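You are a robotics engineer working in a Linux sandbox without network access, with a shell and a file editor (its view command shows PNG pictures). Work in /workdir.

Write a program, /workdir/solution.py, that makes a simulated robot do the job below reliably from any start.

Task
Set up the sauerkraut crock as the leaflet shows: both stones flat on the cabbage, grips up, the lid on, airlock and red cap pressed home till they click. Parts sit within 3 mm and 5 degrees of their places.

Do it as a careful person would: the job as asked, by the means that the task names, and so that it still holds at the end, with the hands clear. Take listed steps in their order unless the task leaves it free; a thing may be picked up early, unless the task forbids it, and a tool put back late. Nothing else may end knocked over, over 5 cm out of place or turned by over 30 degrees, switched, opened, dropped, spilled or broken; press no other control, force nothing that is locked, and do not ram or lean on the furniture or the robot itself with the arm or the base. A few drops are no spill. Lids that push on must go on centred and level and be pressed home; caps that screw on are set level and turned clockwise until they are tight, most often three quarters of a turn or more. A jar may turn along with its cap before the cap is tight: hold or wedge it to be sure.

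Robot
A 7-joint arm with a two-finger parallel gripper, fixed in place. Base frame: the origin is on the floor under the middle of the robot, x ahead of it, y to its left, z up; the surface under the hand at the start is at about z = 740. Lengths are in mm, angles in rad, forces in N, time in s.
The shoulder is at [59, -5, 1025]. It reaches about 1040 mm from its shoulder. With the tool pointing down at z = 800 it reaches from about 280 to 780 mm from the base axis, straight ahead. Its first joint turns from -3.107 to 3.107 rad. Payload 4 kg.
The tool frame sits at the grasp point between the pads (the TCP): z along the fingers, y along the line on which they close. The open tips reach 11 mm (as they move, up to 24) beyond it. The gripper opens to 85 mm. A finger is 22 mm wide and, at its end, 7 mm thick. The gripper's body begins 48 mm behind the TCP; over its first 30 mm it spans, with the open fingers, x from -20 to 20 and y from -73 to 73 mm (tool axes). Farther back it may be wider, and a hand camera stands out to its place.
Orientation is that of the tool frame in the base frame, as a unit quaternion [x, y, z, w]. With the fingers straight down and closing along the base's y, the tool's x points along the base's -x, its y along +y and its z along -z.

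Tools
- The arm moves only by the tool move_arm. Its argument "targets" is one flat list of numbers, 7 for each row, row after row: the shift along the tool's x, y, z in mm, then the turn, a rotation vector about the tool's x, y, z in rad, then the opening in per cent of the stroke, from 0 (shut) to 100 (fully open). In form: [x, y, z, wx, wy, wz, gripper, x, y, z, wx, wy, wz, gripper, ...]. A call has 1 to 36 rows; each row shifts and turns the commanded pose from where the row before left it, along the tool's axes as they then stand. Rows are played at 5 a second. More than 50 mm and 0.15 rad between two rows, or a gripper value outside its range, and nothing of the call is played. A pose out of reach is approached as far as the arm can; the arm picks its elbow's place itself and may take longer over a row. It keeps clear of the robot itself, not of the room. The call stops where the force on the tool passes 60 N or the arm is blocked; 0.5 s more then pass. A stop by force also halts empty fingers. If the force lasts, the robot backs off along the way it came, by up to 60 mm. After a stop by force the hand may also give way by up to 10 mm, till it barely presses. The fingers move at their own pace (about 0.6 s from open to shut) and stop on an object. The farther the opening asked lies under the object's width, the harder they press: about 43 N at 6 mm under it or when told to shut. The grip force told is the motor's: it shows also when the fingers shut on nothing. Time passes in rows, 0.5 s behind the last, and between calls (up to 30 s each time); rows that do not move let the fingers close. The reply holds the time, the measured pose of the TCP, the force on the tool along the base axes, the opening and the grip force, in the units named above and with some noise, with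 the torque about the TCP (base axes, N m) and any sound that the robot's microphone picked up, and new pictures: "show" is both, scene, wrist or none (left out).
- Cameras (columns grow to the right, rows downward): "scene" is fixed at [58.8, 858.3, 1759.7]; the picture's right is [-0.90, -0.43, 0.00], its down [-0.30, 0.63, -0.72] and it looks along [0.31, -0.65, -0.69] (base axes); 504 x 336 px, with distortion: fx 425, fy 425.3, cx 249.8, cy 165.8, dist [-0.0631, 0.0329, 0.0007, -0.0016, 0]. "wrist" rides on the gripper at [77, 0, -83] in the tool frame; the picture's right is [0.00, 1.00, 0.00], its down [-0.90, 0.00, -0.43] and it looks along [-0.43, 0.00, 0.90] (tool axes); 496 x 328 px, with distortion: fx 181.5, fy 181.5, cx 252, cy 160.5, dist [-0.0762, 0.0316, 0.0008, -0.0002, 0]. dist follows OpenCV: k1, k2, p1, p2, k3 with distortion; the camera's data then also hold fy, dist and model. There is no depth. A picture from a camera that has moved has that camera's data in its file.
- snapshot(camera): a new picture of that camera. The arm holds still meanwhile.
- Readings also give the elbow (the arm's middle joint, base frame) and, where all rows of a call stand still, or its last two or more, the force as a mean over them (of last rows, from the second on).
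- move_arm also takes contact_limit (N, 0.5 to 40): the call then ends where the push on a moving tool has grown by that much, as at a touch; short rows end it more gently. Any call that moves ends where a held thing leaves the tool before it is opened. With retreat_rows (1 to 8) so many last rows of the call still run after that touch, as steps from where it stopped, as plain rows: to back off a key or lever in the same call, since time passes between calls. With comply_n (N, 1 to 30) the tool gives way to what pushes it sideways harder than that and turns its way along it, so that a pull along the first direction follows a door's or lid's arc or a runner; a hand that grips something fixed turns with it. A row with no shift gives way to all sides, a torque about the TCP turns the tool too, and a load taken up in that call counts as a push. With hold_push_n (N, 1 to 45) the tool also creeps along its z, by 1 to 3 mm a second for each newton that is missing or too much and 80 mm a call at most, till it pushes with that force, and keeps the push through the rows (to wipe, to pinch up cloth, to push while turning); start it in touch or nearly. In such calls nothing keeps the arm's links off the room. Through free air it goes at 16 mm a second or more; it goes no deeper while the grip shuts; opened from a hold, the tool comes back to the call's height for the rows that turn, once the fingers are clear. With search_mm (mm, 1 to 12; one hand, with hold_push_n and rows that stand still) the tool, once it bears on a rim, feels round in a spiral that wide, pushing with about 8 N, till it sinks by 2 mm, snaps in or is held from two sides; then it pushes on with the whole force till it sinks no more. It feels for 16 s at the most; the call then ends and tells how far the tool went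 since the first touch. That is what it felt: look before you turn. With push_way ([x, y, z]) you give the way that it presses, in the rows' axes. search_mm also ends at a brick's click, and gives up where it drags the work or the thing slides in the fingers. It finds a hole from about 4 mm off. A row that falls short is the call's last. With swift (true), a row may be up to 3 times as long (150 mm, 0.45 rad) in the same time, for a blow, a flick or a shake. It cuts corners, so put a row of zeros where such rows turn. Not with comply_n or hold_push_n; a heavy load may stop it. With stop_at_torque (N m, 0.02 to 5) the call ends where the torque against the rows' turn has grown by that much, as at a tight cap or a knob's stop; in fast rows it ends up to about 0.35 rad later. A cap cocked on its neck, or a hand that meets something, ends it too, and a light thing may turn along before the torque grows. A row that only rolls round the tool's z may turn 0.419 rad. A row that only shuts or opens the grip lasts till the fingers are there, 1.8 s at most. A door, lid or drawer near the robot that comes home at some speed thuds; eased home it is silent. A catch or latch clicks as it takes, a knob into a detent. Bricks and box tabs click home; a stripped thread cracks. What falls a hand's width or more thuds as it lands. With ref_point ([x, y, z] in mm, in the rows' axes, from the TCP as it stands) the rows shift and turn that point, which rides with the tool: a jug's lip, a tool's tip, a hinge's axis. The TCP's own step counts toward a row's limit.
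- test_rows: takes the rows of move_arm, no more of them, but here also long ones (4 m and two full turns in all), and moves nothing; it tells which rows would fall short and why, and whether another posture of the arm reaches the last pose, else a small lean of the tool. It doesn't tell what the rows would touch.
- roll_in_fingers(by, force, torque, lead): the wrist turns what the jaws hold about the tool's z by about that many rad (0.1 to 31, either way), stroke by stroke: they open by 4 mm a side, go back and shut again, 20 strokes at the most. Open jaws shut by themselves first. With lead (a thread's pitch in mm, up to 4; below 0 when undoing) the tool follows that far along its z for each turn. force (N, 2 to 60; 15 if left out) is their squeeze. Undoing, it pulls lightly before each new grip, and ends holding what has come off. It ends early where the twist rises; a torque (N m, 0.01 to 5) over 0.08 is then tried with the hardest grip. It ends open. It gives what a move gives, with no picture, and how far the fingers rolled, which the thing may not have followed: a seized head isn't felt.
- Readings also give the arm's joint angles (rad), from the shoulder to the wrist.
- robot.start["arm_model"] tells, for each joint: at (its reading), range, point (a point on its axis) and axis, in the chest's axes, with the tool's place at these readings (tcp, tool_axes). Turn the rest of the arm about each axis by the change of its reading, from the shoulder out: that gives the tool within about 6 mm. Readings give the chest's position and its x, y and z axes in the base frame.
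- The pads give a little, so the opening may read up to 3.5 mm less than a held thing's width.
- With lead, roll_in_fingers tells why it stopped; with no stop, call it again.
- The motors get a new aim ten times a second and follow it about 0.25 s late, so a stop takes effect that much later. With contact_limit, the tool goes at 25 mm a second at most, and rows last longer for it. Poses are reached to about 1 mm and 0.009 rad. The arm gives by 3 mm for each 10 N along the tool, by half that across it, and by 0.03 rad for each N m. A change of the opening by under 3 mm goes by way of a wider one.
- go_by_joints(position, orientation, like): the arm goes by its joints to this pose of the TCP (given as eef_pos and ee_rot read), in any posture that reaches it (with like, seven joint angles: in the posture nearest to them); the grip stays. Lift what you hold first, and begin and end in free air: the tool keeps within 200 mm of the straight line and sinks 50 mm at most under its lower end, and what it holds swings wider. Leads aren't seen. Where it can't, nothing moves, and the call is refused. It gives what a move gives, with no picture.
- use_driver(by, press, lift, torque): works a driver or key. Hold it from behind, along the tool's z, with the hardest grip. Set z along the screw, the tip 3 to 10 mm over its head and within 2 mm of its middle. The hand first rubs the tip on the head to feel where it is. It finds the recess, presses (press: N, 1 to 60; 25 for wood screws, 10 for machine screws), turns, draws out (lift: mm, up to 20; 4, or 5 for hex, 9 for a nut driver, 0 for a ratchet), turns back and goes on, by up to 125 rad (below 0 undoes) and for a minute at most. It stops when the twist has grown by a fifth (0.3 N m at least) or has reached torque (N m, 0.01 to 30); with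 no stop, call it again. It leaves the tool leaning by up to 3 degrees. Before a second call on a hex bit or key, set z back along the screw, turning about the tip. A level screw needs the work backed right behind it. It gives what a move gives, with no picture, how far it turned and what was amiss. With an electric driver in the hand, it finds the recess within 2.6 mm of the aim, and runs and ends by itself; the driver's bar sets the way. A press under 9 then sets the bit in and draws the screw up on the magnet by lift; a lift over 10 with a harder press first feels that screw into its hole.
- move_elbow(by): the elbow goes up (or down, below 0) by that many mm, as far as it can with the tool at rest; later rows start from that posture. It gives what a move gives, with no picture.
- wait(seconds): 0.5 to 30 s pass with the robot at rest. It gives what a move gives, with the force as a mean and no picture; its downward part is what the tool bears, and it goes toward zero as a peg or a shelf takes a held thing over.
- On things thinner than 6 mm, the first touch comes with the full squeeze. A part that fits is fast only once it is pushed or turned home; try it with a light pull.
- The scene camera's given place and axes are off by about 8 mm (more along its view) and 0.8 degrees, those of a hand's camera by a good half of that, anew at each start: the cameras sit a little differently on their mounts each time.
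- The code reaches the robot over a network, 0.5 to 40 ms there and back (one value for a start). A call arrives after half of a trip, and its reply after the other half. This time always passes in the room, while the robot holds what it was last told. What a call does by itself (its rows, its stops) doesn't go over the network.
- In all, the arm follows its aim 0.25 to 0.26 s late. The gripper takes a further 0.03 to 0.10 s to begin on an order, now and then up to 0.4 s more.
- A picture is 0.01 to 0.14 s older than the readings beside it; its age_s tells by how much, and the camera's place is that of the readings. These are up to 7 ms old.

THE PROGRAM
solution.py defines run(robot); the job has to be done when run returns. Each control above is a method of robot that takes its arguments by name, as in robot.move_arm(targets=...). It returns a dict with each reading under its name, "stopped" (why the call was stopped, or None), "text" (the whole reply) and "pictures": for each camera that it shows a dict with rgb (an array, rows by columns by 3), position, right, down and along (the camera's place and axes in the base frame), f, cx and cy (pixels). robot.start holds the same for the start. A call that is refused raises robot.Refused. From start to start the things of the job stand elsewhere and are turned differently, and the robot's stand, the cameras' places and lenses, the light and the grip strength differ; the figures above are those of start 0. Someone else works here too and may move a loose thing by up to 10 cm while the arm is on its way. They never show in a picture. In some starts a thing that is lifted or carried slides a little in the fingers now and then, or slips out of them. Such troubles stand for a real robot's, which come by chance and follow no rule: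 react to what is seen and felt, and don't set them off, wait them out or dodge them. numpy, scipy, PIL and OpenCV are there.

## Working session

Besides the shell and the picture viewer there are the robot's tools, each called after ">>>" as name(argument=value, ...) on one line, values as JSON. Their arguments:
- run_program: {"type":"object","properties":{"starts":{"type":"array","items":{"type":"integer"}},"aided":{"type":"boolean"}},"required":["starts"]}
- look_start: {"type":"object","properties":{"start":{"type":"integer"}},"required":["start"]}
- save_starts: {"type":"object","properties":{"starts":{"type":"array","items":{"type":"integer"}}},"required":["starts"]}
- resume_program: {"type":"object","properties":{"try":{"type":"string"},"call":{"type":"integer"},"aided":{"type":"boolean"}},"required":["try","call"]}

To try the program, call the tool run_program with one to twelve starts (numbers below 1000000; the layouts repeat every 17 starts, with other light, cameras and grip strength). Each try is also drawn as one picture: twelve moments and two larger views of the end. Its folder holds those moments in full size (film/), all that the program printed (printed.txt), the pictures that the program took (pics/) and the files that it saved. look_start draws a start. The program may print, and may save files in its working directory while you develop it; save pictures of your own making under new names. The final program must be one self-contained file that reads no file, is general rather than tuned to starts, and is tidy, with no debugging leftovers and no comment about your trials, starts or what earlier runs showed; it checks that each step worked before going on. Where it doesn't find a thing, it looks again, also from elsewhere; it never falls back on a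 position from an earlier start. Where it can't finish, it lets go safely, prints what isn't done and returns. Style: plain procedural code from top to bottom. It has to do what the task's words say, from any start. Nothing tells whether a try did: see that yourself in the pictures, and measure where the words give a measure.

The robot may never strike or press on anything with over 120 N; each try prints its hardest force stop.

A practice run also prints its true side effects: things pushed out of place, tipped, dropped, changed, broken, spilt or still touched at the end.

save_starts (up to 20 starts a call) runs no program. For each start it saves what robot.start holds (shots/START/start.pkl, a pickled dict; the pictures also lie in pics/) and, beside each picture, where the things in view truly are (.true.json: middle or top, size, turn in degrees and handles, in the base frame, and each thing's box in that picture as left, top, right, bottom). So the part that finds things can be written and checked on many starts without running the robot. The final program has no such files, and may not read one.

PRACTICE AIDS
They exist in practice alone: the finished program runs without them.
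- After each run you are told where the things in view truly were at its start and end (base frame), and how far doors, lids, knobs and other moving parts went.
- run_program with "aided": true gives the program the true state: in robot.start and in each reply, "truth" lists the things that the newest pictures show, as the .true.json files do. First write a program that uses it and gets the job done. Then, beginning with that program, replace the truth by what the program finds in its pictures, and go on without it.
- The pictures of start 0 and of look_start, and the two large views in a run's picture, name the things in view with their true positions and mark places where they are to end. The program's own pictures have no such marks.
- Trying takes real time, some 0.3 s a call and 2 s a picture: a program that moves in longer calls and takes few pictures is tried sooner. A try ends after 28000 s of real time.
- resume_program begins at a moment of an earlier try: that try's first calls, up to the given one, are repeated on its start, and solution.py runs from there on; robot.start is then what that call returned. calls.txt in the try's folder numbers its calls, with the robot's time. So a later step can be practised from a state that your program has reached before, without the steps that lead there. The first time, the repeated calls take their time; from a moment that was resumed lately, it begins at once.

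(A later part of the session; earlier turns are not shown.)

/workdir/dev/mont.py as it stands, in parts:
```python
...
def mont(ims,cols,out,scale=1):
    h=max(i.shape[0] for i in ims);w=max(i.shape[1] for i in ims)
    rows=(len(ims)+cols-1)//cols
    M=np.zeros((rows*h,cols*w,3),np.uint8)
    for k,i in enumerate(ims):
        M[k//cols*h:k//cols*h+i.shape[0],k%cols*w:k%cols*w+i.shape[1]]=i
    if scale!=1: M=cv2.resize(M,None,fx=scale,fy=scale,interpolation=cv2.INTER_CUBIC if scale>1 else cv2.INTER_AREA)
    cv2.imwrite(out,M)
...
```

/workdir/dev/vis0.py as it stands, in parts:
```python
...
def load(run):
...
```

```bash
cd /workdir; cat dev/lib0.py; echo -----; cat dev/vis0.py; echo ----; cat dev/ex6.py
```

```text
import numpy as np, pickle
from scipy.spatial.transform import Rotation as Ro
np.set_printoptions(precision=2,suppress=True,linewidth=200)
S={}
LOG=[]
def note(r,tag=''):
    S['r']=r; S['p']=np.array(r['eef_pos'],float); S['R']=Ro.from_quat(r['ee_rot']).as_matrix()
    if r.get('pictures'):
        LOG.append(dict(tag=tag,**{k:v for k,v in r.items()}))
    return r
def down(yaw):
    # tool x along heading yaw
    c,s=np.cos(yaw),np.sin(yaw)
    return np.array([[c,s,0],[s,-c,0],[0,0,-1.]])
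def rows_to(p0,R0,p1,R1,g,step=45,turn=0.14):
    rv=Ro.from_matrix(R0.T@R1).as_rotvec()
    n=max(1,int(np.ceil(max(np.linalg.norm(p1-p0)/step,np.linalg.norm(rv)/turn))))
    out=[]
    for i in range(n):
        Ri=R0@Ro.from_rotvec(rv*i/n).as_matrix()
        out.append(list(Ri.T@(p1-p0)/n)+list(rv/n)+[g])
    return out
def go(robot,p,R=None,g=None,step=45,turn=0.14,show='none',tag='',still=0,**kw):
    if R is None: R=S['R']
    if g is None: g=S['g']
    S['g']=g
    rows=rows_to(S['p'],S['R'],np.array(p,float),R,g,step,turn)+[[0]*6+[g]]*still
    while rows:
        part,rows=rows[:36],rows[36:]
        k=dict(kw)
        if not rows and show!='none': k['show']=show
        r=note(robot.move_arm(targets=[float(x) for q in part for x in q],**k),tag)
        if r['stopped']: break
    print(tag,'t',r['time_s'],'err',S['p']-p,np.degrees(Ro.from_matrix(S['R']@R.T).as_rotvec()),'F',r['wrist_force'],'op',r['opening'],r['stopped'])
    return r
def look_pose(target,dist,az,el):
    # camera at azimuth az / elevation el from the target, tool x up
    d=np.array([np.cos(az)*np.cos(el),np.sin(az)*np.cos(el),np.sin(el)])
    al=-d
    up=np.array([-np.cos(az)*np.sin(el),-np.sin(az)*np.sin(el),np.cos(el)])
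    dn=-up; rt=np.cross(dn,al)
    C=np.array([rt,dn,al]).T
    R=C@S['Cm'].T
    return np.array(target)+d*dist-R@S['cp'],R
def init(robot):
    note(robot.start,'start'); S['g']=100
    w=robot.start['pictures']['wrist']
    S['cp']=S['R'].T@(w['position']-S['p'])
    S['Cm']=S['R'].T@np.array([w['right'],w['down'],w['along']]).T
def dump():
    pickle.dump(LOG,open('log.pkl','wb'))
def rz(a): c,s=np.cos(a),np.sin(a); return np.array([[c,-s,0],[s,c,0],[0,0,1.]])
def ry(a): c,s=np.cos(a),np.sin(a); return np.array([[c,0,s],[0,1.,0],[-s,0,c]])
def wrap(a): return (a+np.pi)%(2*np.pi)-np.pi
SH=np.array([60,0,1025.]);L1,L2,L3,SIDE=420.8,314.3,309.7,-1.0
LO=np.array([-3.05,-2.2,-3.05,0.035,-3.05,-2.04,-3.05]);HI=np.array([3.05,2.2,3.05,2.53,3.05,2.04,3.05])
def fk(q):
    A=rz(q[0])@ry(q[1]); B=A@rz(-q[2])@ry(q[3]); C=B@rz(-q[4])@ry(q[5])@rz(np.pi-q[6])
    return SH+A@[0,-11.8,L1]+B@[0,12.8,L2]+C[:,2]*L3,C
def ik(p,R):
    w=p-R[:,2]*L3-SH
    r=np.sqrt(max(w[0]**2+w[1]**2-SIDE**2,1.)); d=np.hypot(r,w[2])
    c=(d*d-L1*L1-L2*L2)/(2*L1*L2)
    if abs(c)>1: return []
    q4=np.arccos(c); q1=np.arctan2(w[1],w[0])+np.arctan2(SIDE,r)
    q2=np.arctan2(r,w[2])-np.arctan2(L2*np.sin(q4),L1+L2*c)
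    M=(rz(q1)@ry(q2+q4)).T@R
    out=[]
    for s in (1,-1):
        q=np.array([q1,q2,0,q4,-np.arctan2(s*M[1,2],s*M[0,2]),s*np.arccos(np.clip(M[2,2],-1,1)),wrap(np.pi-np.arctan2(s*M[2,1],-s*M[2,0]))])
        if np.all(q>LO+0.15) and np.all(q<HI-0.1): out.append(q)
    return sorted(out,key=lambda q:abs(q[4]))
def jump(robot,p,R,tag='',show=None):
    qs=ik(np.array(p,float),R)
    if not qs: print('no ik',tag,p); return None
    t0=S['r']['time_s']
    try: r=note(robot.go_by_joints(position=[float(x) for x in p],orientation=[float(x) for x in Ro.from_matrix(R).as_quat()],like=[float(x) for x in qs[0]]),tag)
    except robot.Refused as e: print('refused',tag,e); return None
    print('jump',tag,'dt %.1f'%(r['time_s']-t0),'err',S['p']-p,np.degrees(Ro.from_matrix(S['R']@R.T).as_rotvec()),np.array(r['joint angles'])-qs[0],r['stopped'])
    if show: snap(robot,tag)
    return r
def snap(robot,tag,cam='wrist'):
    r=robot.snapshot(camera=cam)
    if 'eef_pos' not in r: r={**S['r'],**r}
    return note(r,tag)
def cam_pose(target,dist,az,el,roll=0):
    d=np.array([np.cos(az)*np.cos(el),np.sin(az)*np.cos(el),np.sin(el)])
    al=-d; dn=-np.array([-np.cos(az)*np.sin(el),-np.sin(az)*np.sin(el),np.cos(el)]); rt=np.cross(dn,al)
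    R=np.array([rt,dn,al]).T@rz(roll)@S['Cm'].T
    return np.array(target)+d*dist-R@S['cp'],R
BALLS=np.array([[0,y*48,0,15] for y in (1,-1)]+[[0,y*52,-28,20] for y in (1,-1)]+[[0,y*52,-60,26] for y in (1,-1)]+[[0,0,-85,42],[80,0,-92,34],[55,0,-130,35]]+[[0,0,-z,50] for z in (130,170,210,260,310)],float)
def clearance(p,R,T):
    P=p+BALLS[:,:3]@R.T; best=P[:,2]-740
    for t in T:
        c=np.array(t['centre']); top=t['foot_top_z'][1]
        if t['name']=='leaflet':
            L=(P-c)@rz(np.radians(t['yaw']))
            d=np.maximum(np.maximum(abs(L[:,0])-210,L[:,2]-133),(-(L[:,1]+96)*265+(L[:,2]+133)*193)/328)
        else:
            d=np.hypot(np.maximum(np.hypot(*(P-c)[:,:2].T)-max(t['size'])/2,0),np.maximum(P[:,2]-top,0))
        best=np.minimum(best,d)
    return (best-BALLS[:,3]).min()
-----
import numpy as np, cv2, pickle
from scipy.spatial.transform import Rotation as Ro
from scipy.ndimage import map_coordinates
np.set_printoptions(precision=2,suppress=True,linewidth=200)
def rot(v): return cv2.Rodrigues(np.asarray(v,float))[0]
def mkview(pic):
    rgb=pic['rgb'].astype(np.float32)
    lum=rgb.mean(2); sel=rgb[lum>np.percentile(lum,55)]
    white=np.median(sel,0); w=rgb/white
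    R=np.array([pic['right'],pic['down'],pic['along']],float).T
    u,_,vt=np.linalg.svd(R)
    return dict(rgb=pic['rgb'],w=w,red=w[...,0]-w[...,1],dark=1-w.mean(2),R=u@vt,p=np.array(pic['position'],float),f=np.array([pic['f'],pic.get('fy',pic['f'])]),c=np.array([pic['cx'],pic['cy']]),k=np.array(pic['dist'],float))
def campose(v,m): return v['p']+v['R']@m[:3], v['R']@rot(m[3:]/100)
def project(v,P,m):
    p,R=campose(v,m); Q=(P-p)@R; z=np.maximum(Q[:,2],1); x,y=Q[:,0]/z,Q[:,1]/z
    k=v['k']; r2=np.minimum(x*x+y*y,4); g=1+k[0]*r2+k[1]*r2*r2
    return np.stack([x*g+2*k[2]*x*y+k[3]*(r2+2*x*x),y*g+k[2]*(r2+2*y*y)+2*k[3]*x*y],1)*v['f']+v['c']
def rays(v,uv,m):
    K=np.array([[v['f'][0],0,v['c'][0]],[0,v['f'][1],v['c'][1]],[0,0,1]])
    n=cv2.undistortPointsIter(np.array(uv,float).reshape(-1,1,2),K,v['k'],None,None,(3,30,1e-6))[:,0]
    p,R=campose(v,m); return p,np.c_[n,np.ones(len(n))]@R.T
def onplane(v,uv,z,m):
    p,d=rays(v,uv,m); return p+d*((z-p[2])/d[:,2])[:,None]
def ring(r,z,n=72,a0=0,a1=2*np.pi):
    a=np.linspace(a0,a1,n); return np.c_[r*np.cos(a),r*np.sin(a),np.full(n,z)]
def outline(v,P,m,n=90):
    p,R=campose(v,m); Q=(P-p)@R; uv=Q[:,:2]/Q[:,2:]
    h=cv2.convexHull((uv*1000).astype(np.float32),returnPoints=False)[:,0]; h=np.r_[h,h[0]]
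    s=np.r_[0,np.cumsum(np.linalg.norm(np.diff(uv[h],axis=0),axis=1))]
    t=(np.arange(n)+.5)/n*s[-1]; i=np.searchsorted(s,t)-1; a=((t-s[i])/(s[i+1]-s[i]))[:,None]
    return h[i],h[i+1],a
def search(v,ch,uv,nr,reach):
    t=np.arange(-reach-1,reach+1.01,.5); pts=uv[:,None]+t[None,:,None]*nr[:,None]
    tg=np.c_[-nr[:,1],nr[:,0]][:,None]
    prof=sum(map_coordinates(v[ch],(pts+o*tg).transpose(2,0,1)[::-1],order=1,mode='nearest') for o in (-1,0,1))/3
    g=prof[:,:-4]+prof[:,1:-3]-prof[:,3:-1]-prof[:,4:]; t=t[2:-2]
    j=np.clip((g*np.exp(-.3*(t/reach)**2)).argmax(1),1,len(t)-2); k=np.arange(len(j))
    a,b,c=g[k,j-1],g[k,j],g[k,j+1]
    off=t[j]+.5*np.clip(.5*(a-c)/np.minimum(a-2*b+c,-1e-6),-1,1)
    H,W=v[ch].shape
    ok=(uv[:,0]>2)&(uv[:,0]<W-3)&(uv[:,1]>2)&(uv[:,1]<H-3)&(b>0.04)
    if 'hand' in v: ok&=~v['hand'][np.clip(uv[:,1].astype(int),0,H-1),np.clip(uv[:,0].astype(int),0,W-1)]
    return off,ok
def fit(items,x,sig,reaches=(10,6,4,3,2,2,2),verbose=False):
    # items: (view, channel, fn(x)->world cloud); x[:6] is the mount error
    x=np.array(x,float);x0=x.copy();sig=np.array(sig,float);free=np.nonzero(sig)[0]
    for reach in reaches:
        J=[];r=[]
        for v,ch,fn in items:
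            P=fn(x); i,j,a=outline(v,P,x[:6])
            f=lambda x: (lambda P:project(v,P[i]*(1-a)+P[j]*a,x[:6]))(fn(x))
            uv=f(x); tg=project(v,P[i]*(.99-a)+P[j]*(a+.01),x[:6])-uv; tg/=np.linalg.norm(tg,axis=1)[:,None]
            nr=np.c_[tg[:,1],-tg[:,0]]
            off,ok=search(v,ch,uv,nr,reach)
            J.append(np.stack([((f(x+np.eye(len(x))[k]*.01)-uv)*nr).sum(1)/.01 for k in free],1)[ok]); r.append(off[ok])
        per=[(len(q),round(float(np.median(np.abs(q))),2)) for q in r if len(q)]
        J=np.concatenate(J);r=np.concatenate(r);d=np.zeros(len(free))
        for it in range(6):
            e=r-J@d; w=1/(1+(e/(.15*reach))**2)/.5**2
            Hh=J.T@(J*w[:,None])+np.diag(1/sig[free]**2)
            d=np.linalg.solve(Hh,J.T@(w*r)+(x0-x)[free]/sig[free]**2)
        x[free]+=d
    if verbose: print(per,'sd',np.sqrt(np.diag(np.linalg.inv(Hh))))
    return x
def draw(v,clouds,m,centre,half=70,sc=4,pts=False):
    c=project(v,np.array([centre],float),m)[0].astype(int)
    M=np.array([[sc,0,(half-c[0])*sc],[0,sc,(half-c[1])*sc]],float)
    im=cv2.warpAffine(np.clip(v['w']**.8*210,0,255).astype(np.uint8)[...,::-1].copy(),M,(2*half*sc,2*half*sc),flags=cv2.INTER_CUBIC)
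    for P in clouds:
        if not pts:
            i,j,a=outline(v,P,m); P=P[i]*(1-a)+P[j]*a
        for u in project(v,P,m)*sc+M[:,2]: cv2.circle(im,(int(u[0]*16),int(u[1]*16)),14,(0,255,0),-1,cv2.LINE_AA,4)
    return im
def load(run):
    L=pickle.load(open(f'/workdir/runs/{run}/log.pkl','rb')); V=[]
    for r in L:
        if 'wrist' in r['pictures']:
            v=mkview(r['pictures']['wrist']); v['tag']=r['tag']; v['r']=r; V.append(v)
    m=np.median([v['w'].max(2) for v in V],0)<0.3
    for v in V: v['hand']=cv2.dilate(m.astype(np.uint8),np.ones((7,7)))>0
    return V
----
def truth(robot,tag=''):
    r=snap(robot,tag,'scene'); a=r['truth']; r=snap(robot,tag)
    T=a+[t for t in r['truth'] if t not in a]
    print('TRUTH',tag,[(t['name'][-5:],t['centre'],t['yaw'],t['tilt']) for t in T if t['name'] in ('crock lid','airlock','red airlock cap','stoneware crock')],'tcp',S['p'])
    return T
def say(r): print('   |',' '.join(l for l in r['text'].split('\n') if l.split(':')[0] not in ('chest position','chest axes','elbow','joint angles','ee_rot',"joints allow a turn about the tool's z of")))
def grip(robot,g):
    S['g']=g; r=note(robot.move_arm(targets=[0]*6+[g])); say(r); return r
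def touch(robot,d,lim,step=2):
    r=go(robot,S['p']+d,step=step,contact_limit=lim,tag='touch'); say(r); return r

def lean(h,a): return down(h)@ry(np.radians(a))

def run(robot):
    r=robot.snapshot(camera='wrist'); robot.start.update(r)
    init(robot)
    try:
        up=np.array([0,0,1.]);C=np.array([656,-176,804.]);b=np.arctan2(C[1],C[0]-60)
        S['g']=0;get=lambda n:[t for t in T if t['name']==n];R=lean(b,10)
        p=np.array([656.2,-176.3,992])
        for d in ([3,0,0],[0,3,0],[-2.2,0,0],[0,-2,0],[1.3,0,0]):
            go(robot,p+d,R);go(robot,p+d,R)
            touch(robot,-up*10,3,1); truth(robot,'pushed')
            go(robot,p+d,R)
        go(robot,p,R)
        for k in range(3):
            touch(robot,-up*(20 if k==0 else 12),(3,10,20,35)[k],1); truth(robot,'pushed')
        touch(robot,up*8,2.5,1); truth(robot,'pulled')
        touch(robot,-up*10,10,1); truth(robot,'pushed')
        grip(robot,70); go(robot,S['p']+up*40,R);T=truth(robot,'released')
    finally: dump()
```

```bash
cd /workdir; ls shots/0 shots/0/pics; cat shots/0/pics/*scene*.true.json | head -80; python3 -c "
import pickle
s=pickle.load(open('shots/0/start.pkl','rb'))
for k,v in s.items():
    if k!='pictures': print(k,str(v)[:900])
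for k,v in s['pictures'].items(): print(k,{a:(b if a!='rgb' else b.shape) for a,b in v.items()})
"; cat dev/mont.py
```

```text
shots/0:
pics
start.pkl

shots/0/pics:
000_scene.json
000_scene.png
000_scene.true.json
000_wrist.json
000_wrist.png
000_wrist.true.json
{"time_s": 0.0, "things": [{"name": "stoneware crock", "centre": [408.0, -87.0, 804.0], "size": [152.0, 152.0, 128.0], "yaw": -78.0, "tilt": 0, "foot_top_z": [740.0, 868.0], "box": [254, 130, 302, 189]}, {"name": "weighting stone", "centre": [527.0, 129.0, 758.0], "size": [117.0, 57.0, 36.0], "yaw": -166.0, "tilt": 0, "foot_top_z": [740.0, 776.0], "box": [194, 196, 231, 217]}, {"name": "weighting stone", "centre": [584.0, -80.0, 758.0], "size": [117.0, 57.0, 36.0], "yaw": 14.0, "tilt": 0, "foot_top_z": [740.0, 776.0], "box": [214, 149, 247, 165]}, {"name": "crock lid", "centre": [696.0, 79.0, 758.0], "size": [147.0, 147.0, 36.0], "yaw": -97.0, "tilt": 0, "foot_top_z": [740.0, 776.0], "box": [154, 162, 199, 195]}, {"name": "airlock", "centre": [507.0, 333.0, 756.0], "size": [32.0, 31.0, 84.0], "yaw": 151.0, "tilt": 90, "foot_top_z": [740.0, 771.0], "box": [169, 249, 197, 270]}, {"name": "red airlock cap", "centre": [715.0, -89.0, 746.0], "size": [38.0, 38.0, 13.0], "yaw": 89.0, "tilt": 0, "foot_top_z": [740.0, 753.0], "box": [192, 141, 203, 151]}]}stopped None
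text time_s: 0.0
eef_pos: [470.9, -271.4, 1073.3]
ee_rot: [0.0, 1.0, 0.0, 0.0]
wrist_force: [0.1, 0.6, -0.7]
moment: [-0.01, 0.02, 0.04]
opening: 85.1
grip_force: 0.1
joint angles: [-0.236, 0.469, 0.6, 1.222, -0.258, 1.525, -2.346]
elbow: [246.9, -52.5, 1398.8]
chest position: [-0.0, -0.0, 1024.8]
chest axes: [[1.0, 0.0, 0.0], [0.0, 1.0, 0.0], [0.0, 0.0, 1.0]]
time_s 0.0
eef_pos [470.9, -271.4, 1073.3]
ee_rot [0.0, 1.0, 0.0, 0.0]
wrist_force [0.1, 0.6, -0.7]
moment [-0.01, 0.02, 0.04]
opening 85.1
grip_force 0.1
joint angles [-0.236, 0.469, 0.6, 1.222, -0.258, 1.525, -2.346]
elbow [246.9, -52.5, 1398.8]
chest position [-0.0, -0.0, 1024.8]
chest axes [[1.0, 0.0, 0.0], [0.0, 1.0, 0.0], [0.0, 0.0, 1.0]]
arm_model {'at': [-0.23614, 0.4688, 0.60004, 1.22103, -0.25866, 1.52559, -2.34555], 'range': [[-3.05433, 3.05433], [-2.19911, 2.19911], [-3.05433, 3.05433], [0.03491, 2.53073], [-3.05433, 3.05433], [-2.04204, 2.04204], [-3.05433, 3.05433]], 'point': [[60.0, 0.0, -128.4], [58.7, -5.2, 0.0], [149.7, -33.7, 187.7], [246.4, -51.6, 373.7], [396.5, -196.0, 362.8], [470.6, -271.5, 358.0], [470.9, -271.4, 190.6]], 'axis': [[0.0, 0.0, 1.0], [0.234, 0.9722, 0.0], [-0.4393, 0.1057, -0.8921], [0.6829, 0.6845, -0.2551], [-0.6989, 0.7138, 0.0447], [0.7146, 0.6996, 0.0005], [-0.0007, 0.0001, 1.0]], 'slides': [False, False, False, False, False, False, False], 'tcp': [471.0, -271.4, 48.5], 'tool_axes': [[-1.0, 0.0, -0.0007], [0.0, 1.0, 0.0], [0.0007, -0.0001, -1.0]]}
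scene {'position': array([  58.8,  858.3, 1759.7]), 'right': array([-0.9021, -0.4315,  0.    ]), 'down': array([-0.2998,  0.6269, -0.7191]), 'along': array([ 0.3103, -0.6487, -0.6949]), 'f': 425.0, 'cx': 249.8, 'cy': 165.8, 'fy': 425.3, 'dist': array([-0.0631,  0.0329,  0.0007, -0.0016,  0.    ]), 'model': 'radial', 'age_s': 0.086, 'rgb': (336, 504, 3)}
wrist {'position': array([ 394.5, -270.6, 1156.6]), 'right': array([-2.9e-03,  1.0e+00,  6.0e-04]), 'down': array([0.9027, 0.0024, 0.4303]), 'along': array([ 0.4303,  0.0017, -0.9027]), 'f': 181.5, 'cx': 252.0, 'cy': 160.5, 'fy': 181.5, 'dist': array([-0.0762,  0.0316,  0.0008, -0.0002,  0.    ]), 'model': 'radial', 'age_s': 0.025, 'rgb': (328, 496, 3)}
import cv2,numpy as np,sys
def mont(ims,cols,out,scale=1):
    h=max(i.shape[0] for i in ims);w=max(i.shape[1] for i in ims)
    rows=(len(ims)+cols-1)//cols
    M=np.zeros((rows*h,cols*w,3),np.uint8)
    for k,i in enumerate(ims):
        M[k//cols*h:k//cols*h+i.shape[0],k%cols*w:k%cols*w+i.shape[1]]=i
    if scale!=1: M=cv2.resize(M,None,fx=scale,fy=scale,interpolation=cv2.INTER_CUBIC if scale>1 else cv2.INTER_AREA)
    cv2.imwrite(out,M)
if __name__=='__main__':
    out,cols,scale=sys.argv[1],int(sys.argv[2]),float(sys.argv[3])
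    mont([cv2.imread(f) for f in sys.argv[4:]],cols,out,scale)
```

View /workdir/start0/pics/000_scene.png

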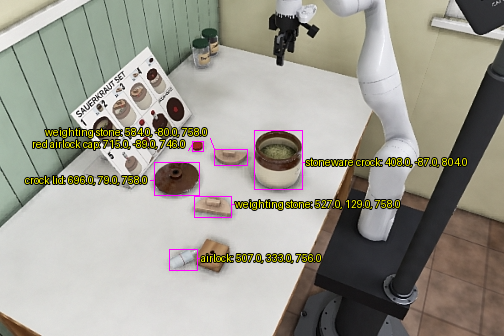

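View /workdir/start0/pics/000_wrist.png

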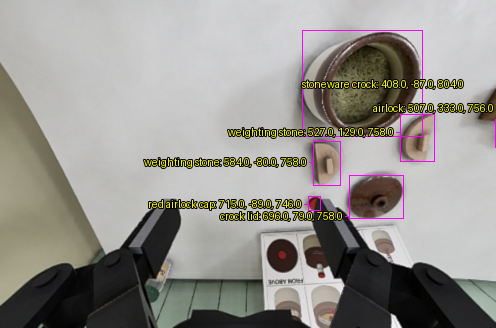

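```bash
cd /workdir; python3 dev/mont.py viz/all_scene_a.png 3 1 $(for i in 0 1 2 3 4 5 6 7 8; do echo shots/$i/pics/000_scene.png; done); python3 dev/mont.py viz/all_scene_b.png 3 1 $(for i in 9 10 11 12 13 14 15 16; do echo shots/$i/pics/000_scene.png; done)
python3 - <<'E'
import json,pickle,numpy as np
for s in range(17):
    T=json.load(open(f'shots/{s}/pics/000_scene.true.json'))['things']
    T2=json.load(open(f'shots/{s}/pics/000_wrist.true.json'))['things']
    T+=[t for t in T2 if not any(u['centre']==t['centre'] for u in T)]
    st=pickle.load(open(f'shots/{s}/start.pkl','rb'))
    print(s,st['eef_pos'],st['chest position'],' | '.join(f"{t['name'].split()[-1][:4]} {t['centre'][0]:.0f},{t['centre'][1]:.0f} y{t['yaw']:.0f}" for t in T))
E
```

```text
0 [470.9, -271.4, 1073.3] [-0.0, -0.0, 1024.8] croc 408,-87 y-78 | ston 527,129 y-166 | ston 584,-80 y14 | lid 696,79 y-97 | airl 507,333 y151 | cap 715,-89 y89
1 [323.8, -326.6, 1094.2] [-0.1, 0.0, 1024.9] croc 626,-247 y-70 | ston 740,200 y-76 | ston 624,-418 y-37 | lid 602,-2 y-135 | airl 434,17 y124 | cap 402,-220 y-87
2 [459.6, 19.9, 1047.2] [0.1, 0.0, 1024.6] croc 703,-37 y89 | ston 519,150 y43 | ston 718,-196 y68 | lid 735,206 y-90 | airl 517,386 y27 | cap 583,-87 y25
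3 [445.5, 61.1, 1033.8] [0.0, 0.1, 1024.9] croc 656,-176 y5 | ston 488,-35 y6 | ston 413,-288 y-158 | lid 694,41 y-104 | airl 532,84 y-105 | cap 730,-312 y79 | hold 600,195 y-90
4 [441.4, -129.6, 1111.6] [-0.1, -0.2, 1024.7] croc 662,-17 y83 | ston 408,182 y16 | ston 515,-207 y-97 | lid 734,319 y92 | airl 562,152 y-49 | cap 466,-32 y-95
5 [459.5, -7.1, 1097.0] [-0.0, -0.0, 1024.8] croc 664,-126 y-6 | ston 457,213 y-105 | ston 463,-259 y115 | lid 668,69 y-1 | airl 776,217 y-142 | cap 800,-117 y145
6 [358.4, 260.6, 1098.3] [-0.0, 0.0, 1024.9] croc 664,-145 y158 | ston 435,-42 y-164 | ston 743,-357 y66 | lid 701,89 y-86 | airl 527,206 y131 | cap 472,-296 y-1 | hold 565,144 y-93
7 [474.6, -264.6, 1038.6] [0.0, -0.1, 1024.8] croc 708,-128 y-119 | ston 458,-43 y47 | ston 524,-242 y129 | lid 525,133 y-18 | airl 797,192 y113 | cap 768,-323 y55
8 [456.7, 88.4, 1069.3] [-0.1, -0.0, 1024.8] croc 538,478 y-44 | ston 352,426 y132 | ston 675,246 y29 | lid 494,715 y-44 | airl 353,637 y-144 | cap 696,519 y-110
9 [460.0, 1.4, 1023.3] [0.0, 0.0, 1024.8] croc 584,-77 y100 | ston 754,100 y-31 | ston 756,-200 y56 | lid 764,322 y-22 | airl 505,308 y-179 | cap 586,-221 y-61
10 [369.7, 295.1, 1129.7] [-0.1, -0.0, 1025.1] croc 608,65 y87 | ston 482,240 y-165 | ston 693,-189 y14 | lid 676,251 y11 | airl 505,527 y-83 | cap 521,-82 y-76 | hold 550,445 y-90
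11 [428.3, 167.6, 1065.1] [0.2, -0.1, 1024.6] croc 560,288 y-129 | ston 338,409 y-118 | ston 723,433 y109 | lid 467,593 y52 | airl 226,686 y108 | cap 578,466 y148
12 [311.3, 338.5, 1043.4] [0.2, -0.1, 1024.6] croc 538,418 y152 | ston 367,493 y-149 | ston 609,243 y-129 | lid 511,678 y-42 | airl 235,488 y34 | cap 710,373 y-73 | hold 228,592 y-50
13 [45.0, 373.6, 1113.5] [0.1, 0.0, 1024.7] croc 186,613 y-174 | ston 80,398 y51 | ston 365,495 y162 | lid -66,709 y-81 | airl 68,540 y1 | cap 395,746 y6
14 [369.3, -302.3, 1090.2] [-0.1, -0.1, 1024.9] croc 625,-84 y99 | ston 574,115 y2 | ston 493,-309 y98 | lid 743,193 y-90 | airl 725,364 y97 | cap 744,70 y-109
15 [450.6, -91.5, 1093.8] [0.2, 0.0, 1024.8] croc 521,307 y-42 | ston 411,509 y131 | ston 701,194 y-12 | lid 557,574 y-36 | airl 298,463 y-62 | cap 732,328 y-153
16 [219.8, -305.4, 1116.2] [-0.1, 0.1, 1024.8] croc 473,-172 y72 | ston 664,-190 y-72 | ston 643,-420 y132 | lid 698,54 y-93 | airl 664,211 y-4 | cap 815,-166 y45
```

View /workdir/viz/all_scene_a.png

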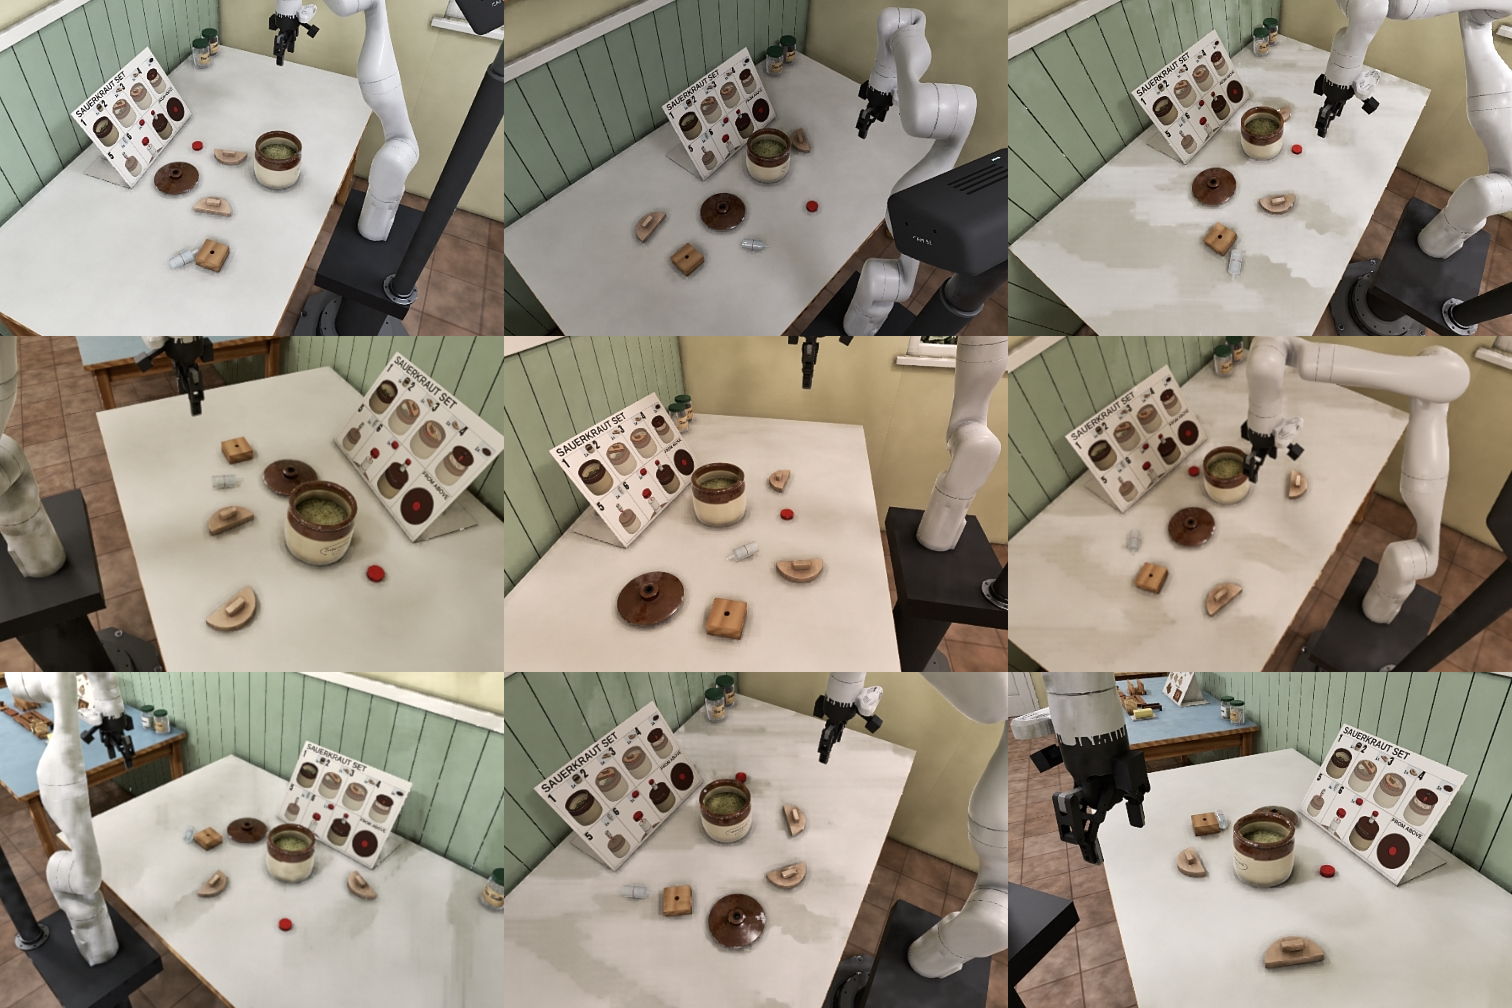

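View /workdir/viz/all_scene_b.png

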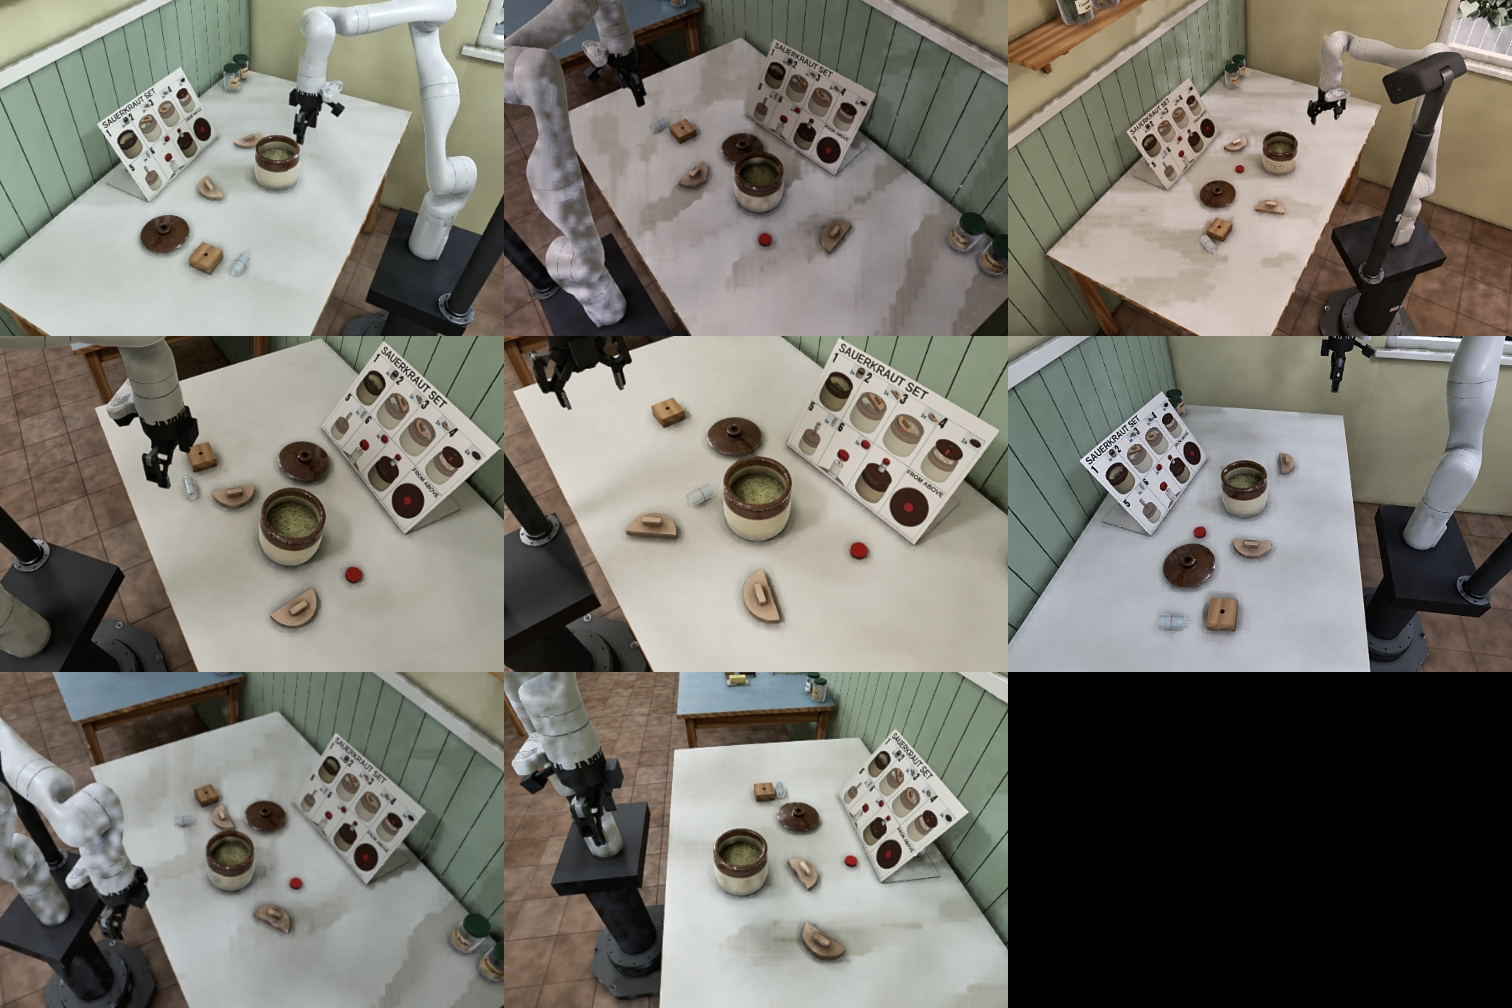

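```bash
cd /workdir; for r in 003_start4 004_start1 005_start7 006_start9 007_start3 008_start3 009_start3 010_start3 011_start3; do python3 - <<E
import pickle
L=pickle.load(open('runs/$r/log.pkl','rb'))
print('$r',[(i,r['tag']) for i,r in enumerate(L) if 'wrist' in r['pictures']])
E
done; cat dev/ex4.py | head -120
```

```text
003_start4 [(0, 'start'), (1, 'stoneware crock'), (2, 'stoneware crock'), (3, 'stoneware crock'), (4, 'stoneware crock'), (5, 'weighting stone'), (6, 'weighting stone'), (7, 'weighting stone'), (8, 'weighting stone'), (9, 'crock lid'), (10, 'crock lid'), (11, 'crock lid'), (12, 'crock lid'), (13, 'airlock'), (14, 'airlock'), (15, 'airlock'), (16, 'airlock'), (17, 'red airlock cap'), (18, 'red airlock cap'), (19, 'red airlock cap'), (20, 'red airlock cap')]
004_start1 [(0, 'start'), (1, 'over'), (2, 'red airlock cap'), (3, 'red airlock cap'), (4, 'red airlock cap'), (5, 'weighting stone'), (6, 'crock lid'), (7, 'crock lid'), (8, 'crock lid'), (9, 'airlock'), (10, 'airlock'), (11, 'stoneware crock'), (12, 'stoneware crock'), (13, 'stoneware crock')]
005_start7 [(0, 'start'), (1, 'over'), (2, 'stoneware crock'), (3, 'stoneware crock'), (4, 'stoneware crock'), (5, 'stoneware crock'), (6, 'stoneware crock'), (7, 'stoneware crock'), (8, 'weighting stone'), (9, 'weighting stone'), (10, 'weighting stone'), (11, 'weighting stone'), (12, 'weighting stone'), (13, 'weighting stone'), (14, 'crock lid'), (15, 'crock lid'), (16, 'crock lid'), (17, 'crock lid'), (18, 'crock lid'), (19, 'crock lid'), (20, 'crock lid'), (21, 'crock lid'), (22, 'airlock'), (23, 'airlock'), (24, 'airlock'), (25, 'airlock'), (26, 'red airlock cap'), (27, 'red airlock cap'), (28, 'red airlock cap')]
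006_start9 [(0, 'start'), (1, 'over'), (2, 'stoneware crock'), (3, 'stoneware crock'), (4, 'stoneware crock'), (5, 'stoneware crock'), (6, 'stoneware crock'), (7, 'stoneware crock'), (8, 'stoneware crock'), (9, 'stoneware crock'), (10, 'weighting stone'), (11, 'weighting stone'), (12, 'crock lid'), (13, 'crock lid'), (14, 'crock lid'), (15, 'crock lid'), (16, 'airlock'), (17, 'airlock'), (18, 'airlock'), (19, 'airlock'), (20, 'airlock'), (21, 'airlock'), (22, 'airlock'), (23, 'airlock'), (24, 'airlock'), (25, 'airlock'), (26, 'red airlock cap'), (27, 'red airlock cap'), (28, 'red airlock cap'), (29, 'red airlock cap'), (30, 'red airlock cap')]
007_start3 [(0, 'start'), (2, 'over'), (3, 'pre stone'), (5, 'gripped'), (7, 'hover stone'), (9, 'down'), (11, 'placed'), (12, 'pre stone'), (14, 'gripped'), (16, 'hover stone'), (18, 'down'), (20, 'placed'), (21, 'pre lid'), (23, 'gripped'), (24, 'lid offset'), (26, 'hover lid'), (28, 'down'), (30, 'pressed'), (32, 'placed')]
008_start3 [(0, 'start'), (2, 'over'), (4, 'pre lid'), (6, 'gripped'), (7, 'lid offset'), (9, 'hover lid'), (11, 'down'), (13, 'pressed'), (15, 'placed'), (17, 'pre air'), (19, 'gripped'), (21, 'lifted'), (23, 'hover air'), (25, 'hover air'), (27, 'pushed'), (29, 'pushed'), (31, 'pushed'), (33, 'pushed'), (35, 'released'), (37, 'pre cap'), (39, 'gripped'), (41, 'hover cap'), (43, 'hover cap'), (45, 'pushed'), (47, 'pushed'), (49, 'pushed'), (51, 'pushed'), (53, 'released')]
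009_start3 [(0, 'start'), (2, 'over'), (4, 'pre lid'), (6, 'pre lid'), (8, 'gripped'), (9, 'lid offset'), (11, 'hover lid'), (13, 'down'), (15, 'pressed'), (17, 'placed'), (19, 'pre air'), (21, 'gripped'), (23, 'lifted'), (25, 'hover air'), (27, 'hover air'), (29, 'pushed'), (31, 'pushed'), (33, 'pushed'), (35, 'pushed'), (37, 'released'), (39, 'pre cap'), (41, 'gripped'), (43, 'hover cap'), (45, 'hover cap'), (47, 'pushed'), (49, 'pushed'), (51, 'pushed'), (53, 'pushed'), (55, 'released')]
010_start3 [(0, 'start'), (2, 'pre cap'), (4, 'gripped'), (6, 'hover cap'), (8, 'hover cap'), (10, 'hover cap'), (12, 'pushed'), (14, 'pushed'), (16, 'pushed'), (18, 'pushed'), (20, 'pulled'), (22, 'pushed'), (24, 'released')]
011_start3 [(0, 'start'), (2, 'pushed'), (4, 'pushed'), (6, 'pushed'), (8, 'pushed'), (10, 'pushed'), (12, 'pushed'), (14, 'pushed'), (16, 'pushed'), (18, 'pulled'), (20, 'pushed'), (22, 'released')]
def truth(robot,tag=''):
    r=snap(robot,tag,'scene'); a=r['truth']; r=snap(robot,tag)
    T=a+[t for t in r['truth'] if t not in a]
    print('TRUTH',tag,[(t['name'][-5:],t['centre'],t['yaw'],t['tilt']) for t in T if t['name'] not in('leaflet','airlock holder') and 'jar' not in t['name']],'tcp',S['p'])
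    return T
def say(r): print('   |',' '.join(l for l in r['text'].split('\n') if l.split(':')[0] not in ('chest position','chest axes','elbow','joint angles','ee_rot',"joints allow a turn about the tool's z of")))
def grip(robot,g):
    S['g']=g; r=note(robot.move_arm(targets=[0]*6+[g])); say(r); return r
def touch(robot,d,lim,step=2):
    r=go(robot,S['p']+d,step=step,contact_limit=lim,tag='touch'); say(r); return r
def run(robot):
    init(robot)
    try:
        jump(robot,[450,-50,1050],down(0)@ry(0.44),'over')
        T=truth(robot,'over'); get=lambda n:[t for t in T if t['name']==n]
        C=np.array(get('stoneware crock')[0]['centre']);b=np.arctan2(C[1],C[0]-60)
        up=np.array([0,0,1.])
        for k,t in enumerate(get('weighting stone')):
            y=np.radians(t['yaw']);c=np.array(t['centre'])+rz(y)@[0,-4.7,0];c[2]=785
            h=y if np.cos(y-np.arctan2(c[1],c[0]-60))>0 else y+np.pi
            side=1 if h==y else -1
            S['g']=50
            jump(robot,c+up*150,down(h)); go(robot,c+up*40,down(h)); snap(robot,'pre stone')
            go(robot,c,down(h)); grip(robot,0); truth(robot,'gripped')
            go(robot,c+up*160,down(h)); say(note(robot.wait(seconds=.5)))
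            if k==0: Y=b if side==1 else b+np.pi
            else: Y+=np.pi
            H=Y if side==1 else Y+np.pi
            if k==1 and np.cos(H-b)<0: H+=0.0
            p=C+rz(Y)@[0,25.3,0];p[2]=930
            if ik(p,down(H)): jump(robot,p,down(H))
            else: 
                print('flip needed',np.degrees(H-b)); 
                go(robot,p,down(H))
            go(robot,p,down(H));truth(robot,'hover stone')
            touch(robot,-up*80,6); truth(robot,'down')
            say(note(robot.wait(seconds=.5)))
            grip(robot,30); go(robot,p,S['R']); truth(robot,'placed')
        t=get('crock lid')[0];c=np.array(t['centre']);c[2]=785;h=np.arctan2(c[1],c[0]-60)
        S['g']=75
        jump(robot,c+up*160,down(h)); go(robot,c+up*40,down(h)); snap(robot,'pre lid')
        go(robot,c,down(h)); grip(robot,0); truth(robot,'gripped')
        go(robot,c+up*160,down(h)); say(note(robot.wait(seconds=.5)))
        p=C.copy();p[2]=935
        jump(robot,p-rz(b)@[60,0,0],down(b)); snap(robot,'lid offset');go(robot,p,down(b));truth(robot,'hover lid')
        touch(robot,-up*50,6); truth(robot,'down')
        touch(robot,-up*10,20,1); truth(robot,'pressed')
        grip(robot,70); go(robot,p+up*30,S['R']); truth(robot,'placed')
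    finally: dump()
```

```bash
cd /workdir; python3 - <<'E'
import pickle,sys,cv2
sys.path.insert(0,'dev')
from mont import mont
L=pickle.load(open('runs/007_start3/log.pkl','rb'))
M=pickle.load(open('runs/009_start3/log.pkl','rb'))
ims=[L[i]['pictures']['wrist']['rgb'][...,::-1] for i in (3,5,7,11,16,20)]+[M[i]['pictures']['wrist']['rgb'][...,::-1] for i in (6,8,9,11,17,19,21,23,25,35,37,39,41,43,55)]
mont(ims[:12],3,'viz/a.png',1);mont(ims[12:],3,'viz/b.png',1)
E
```

```text
(no output)
```

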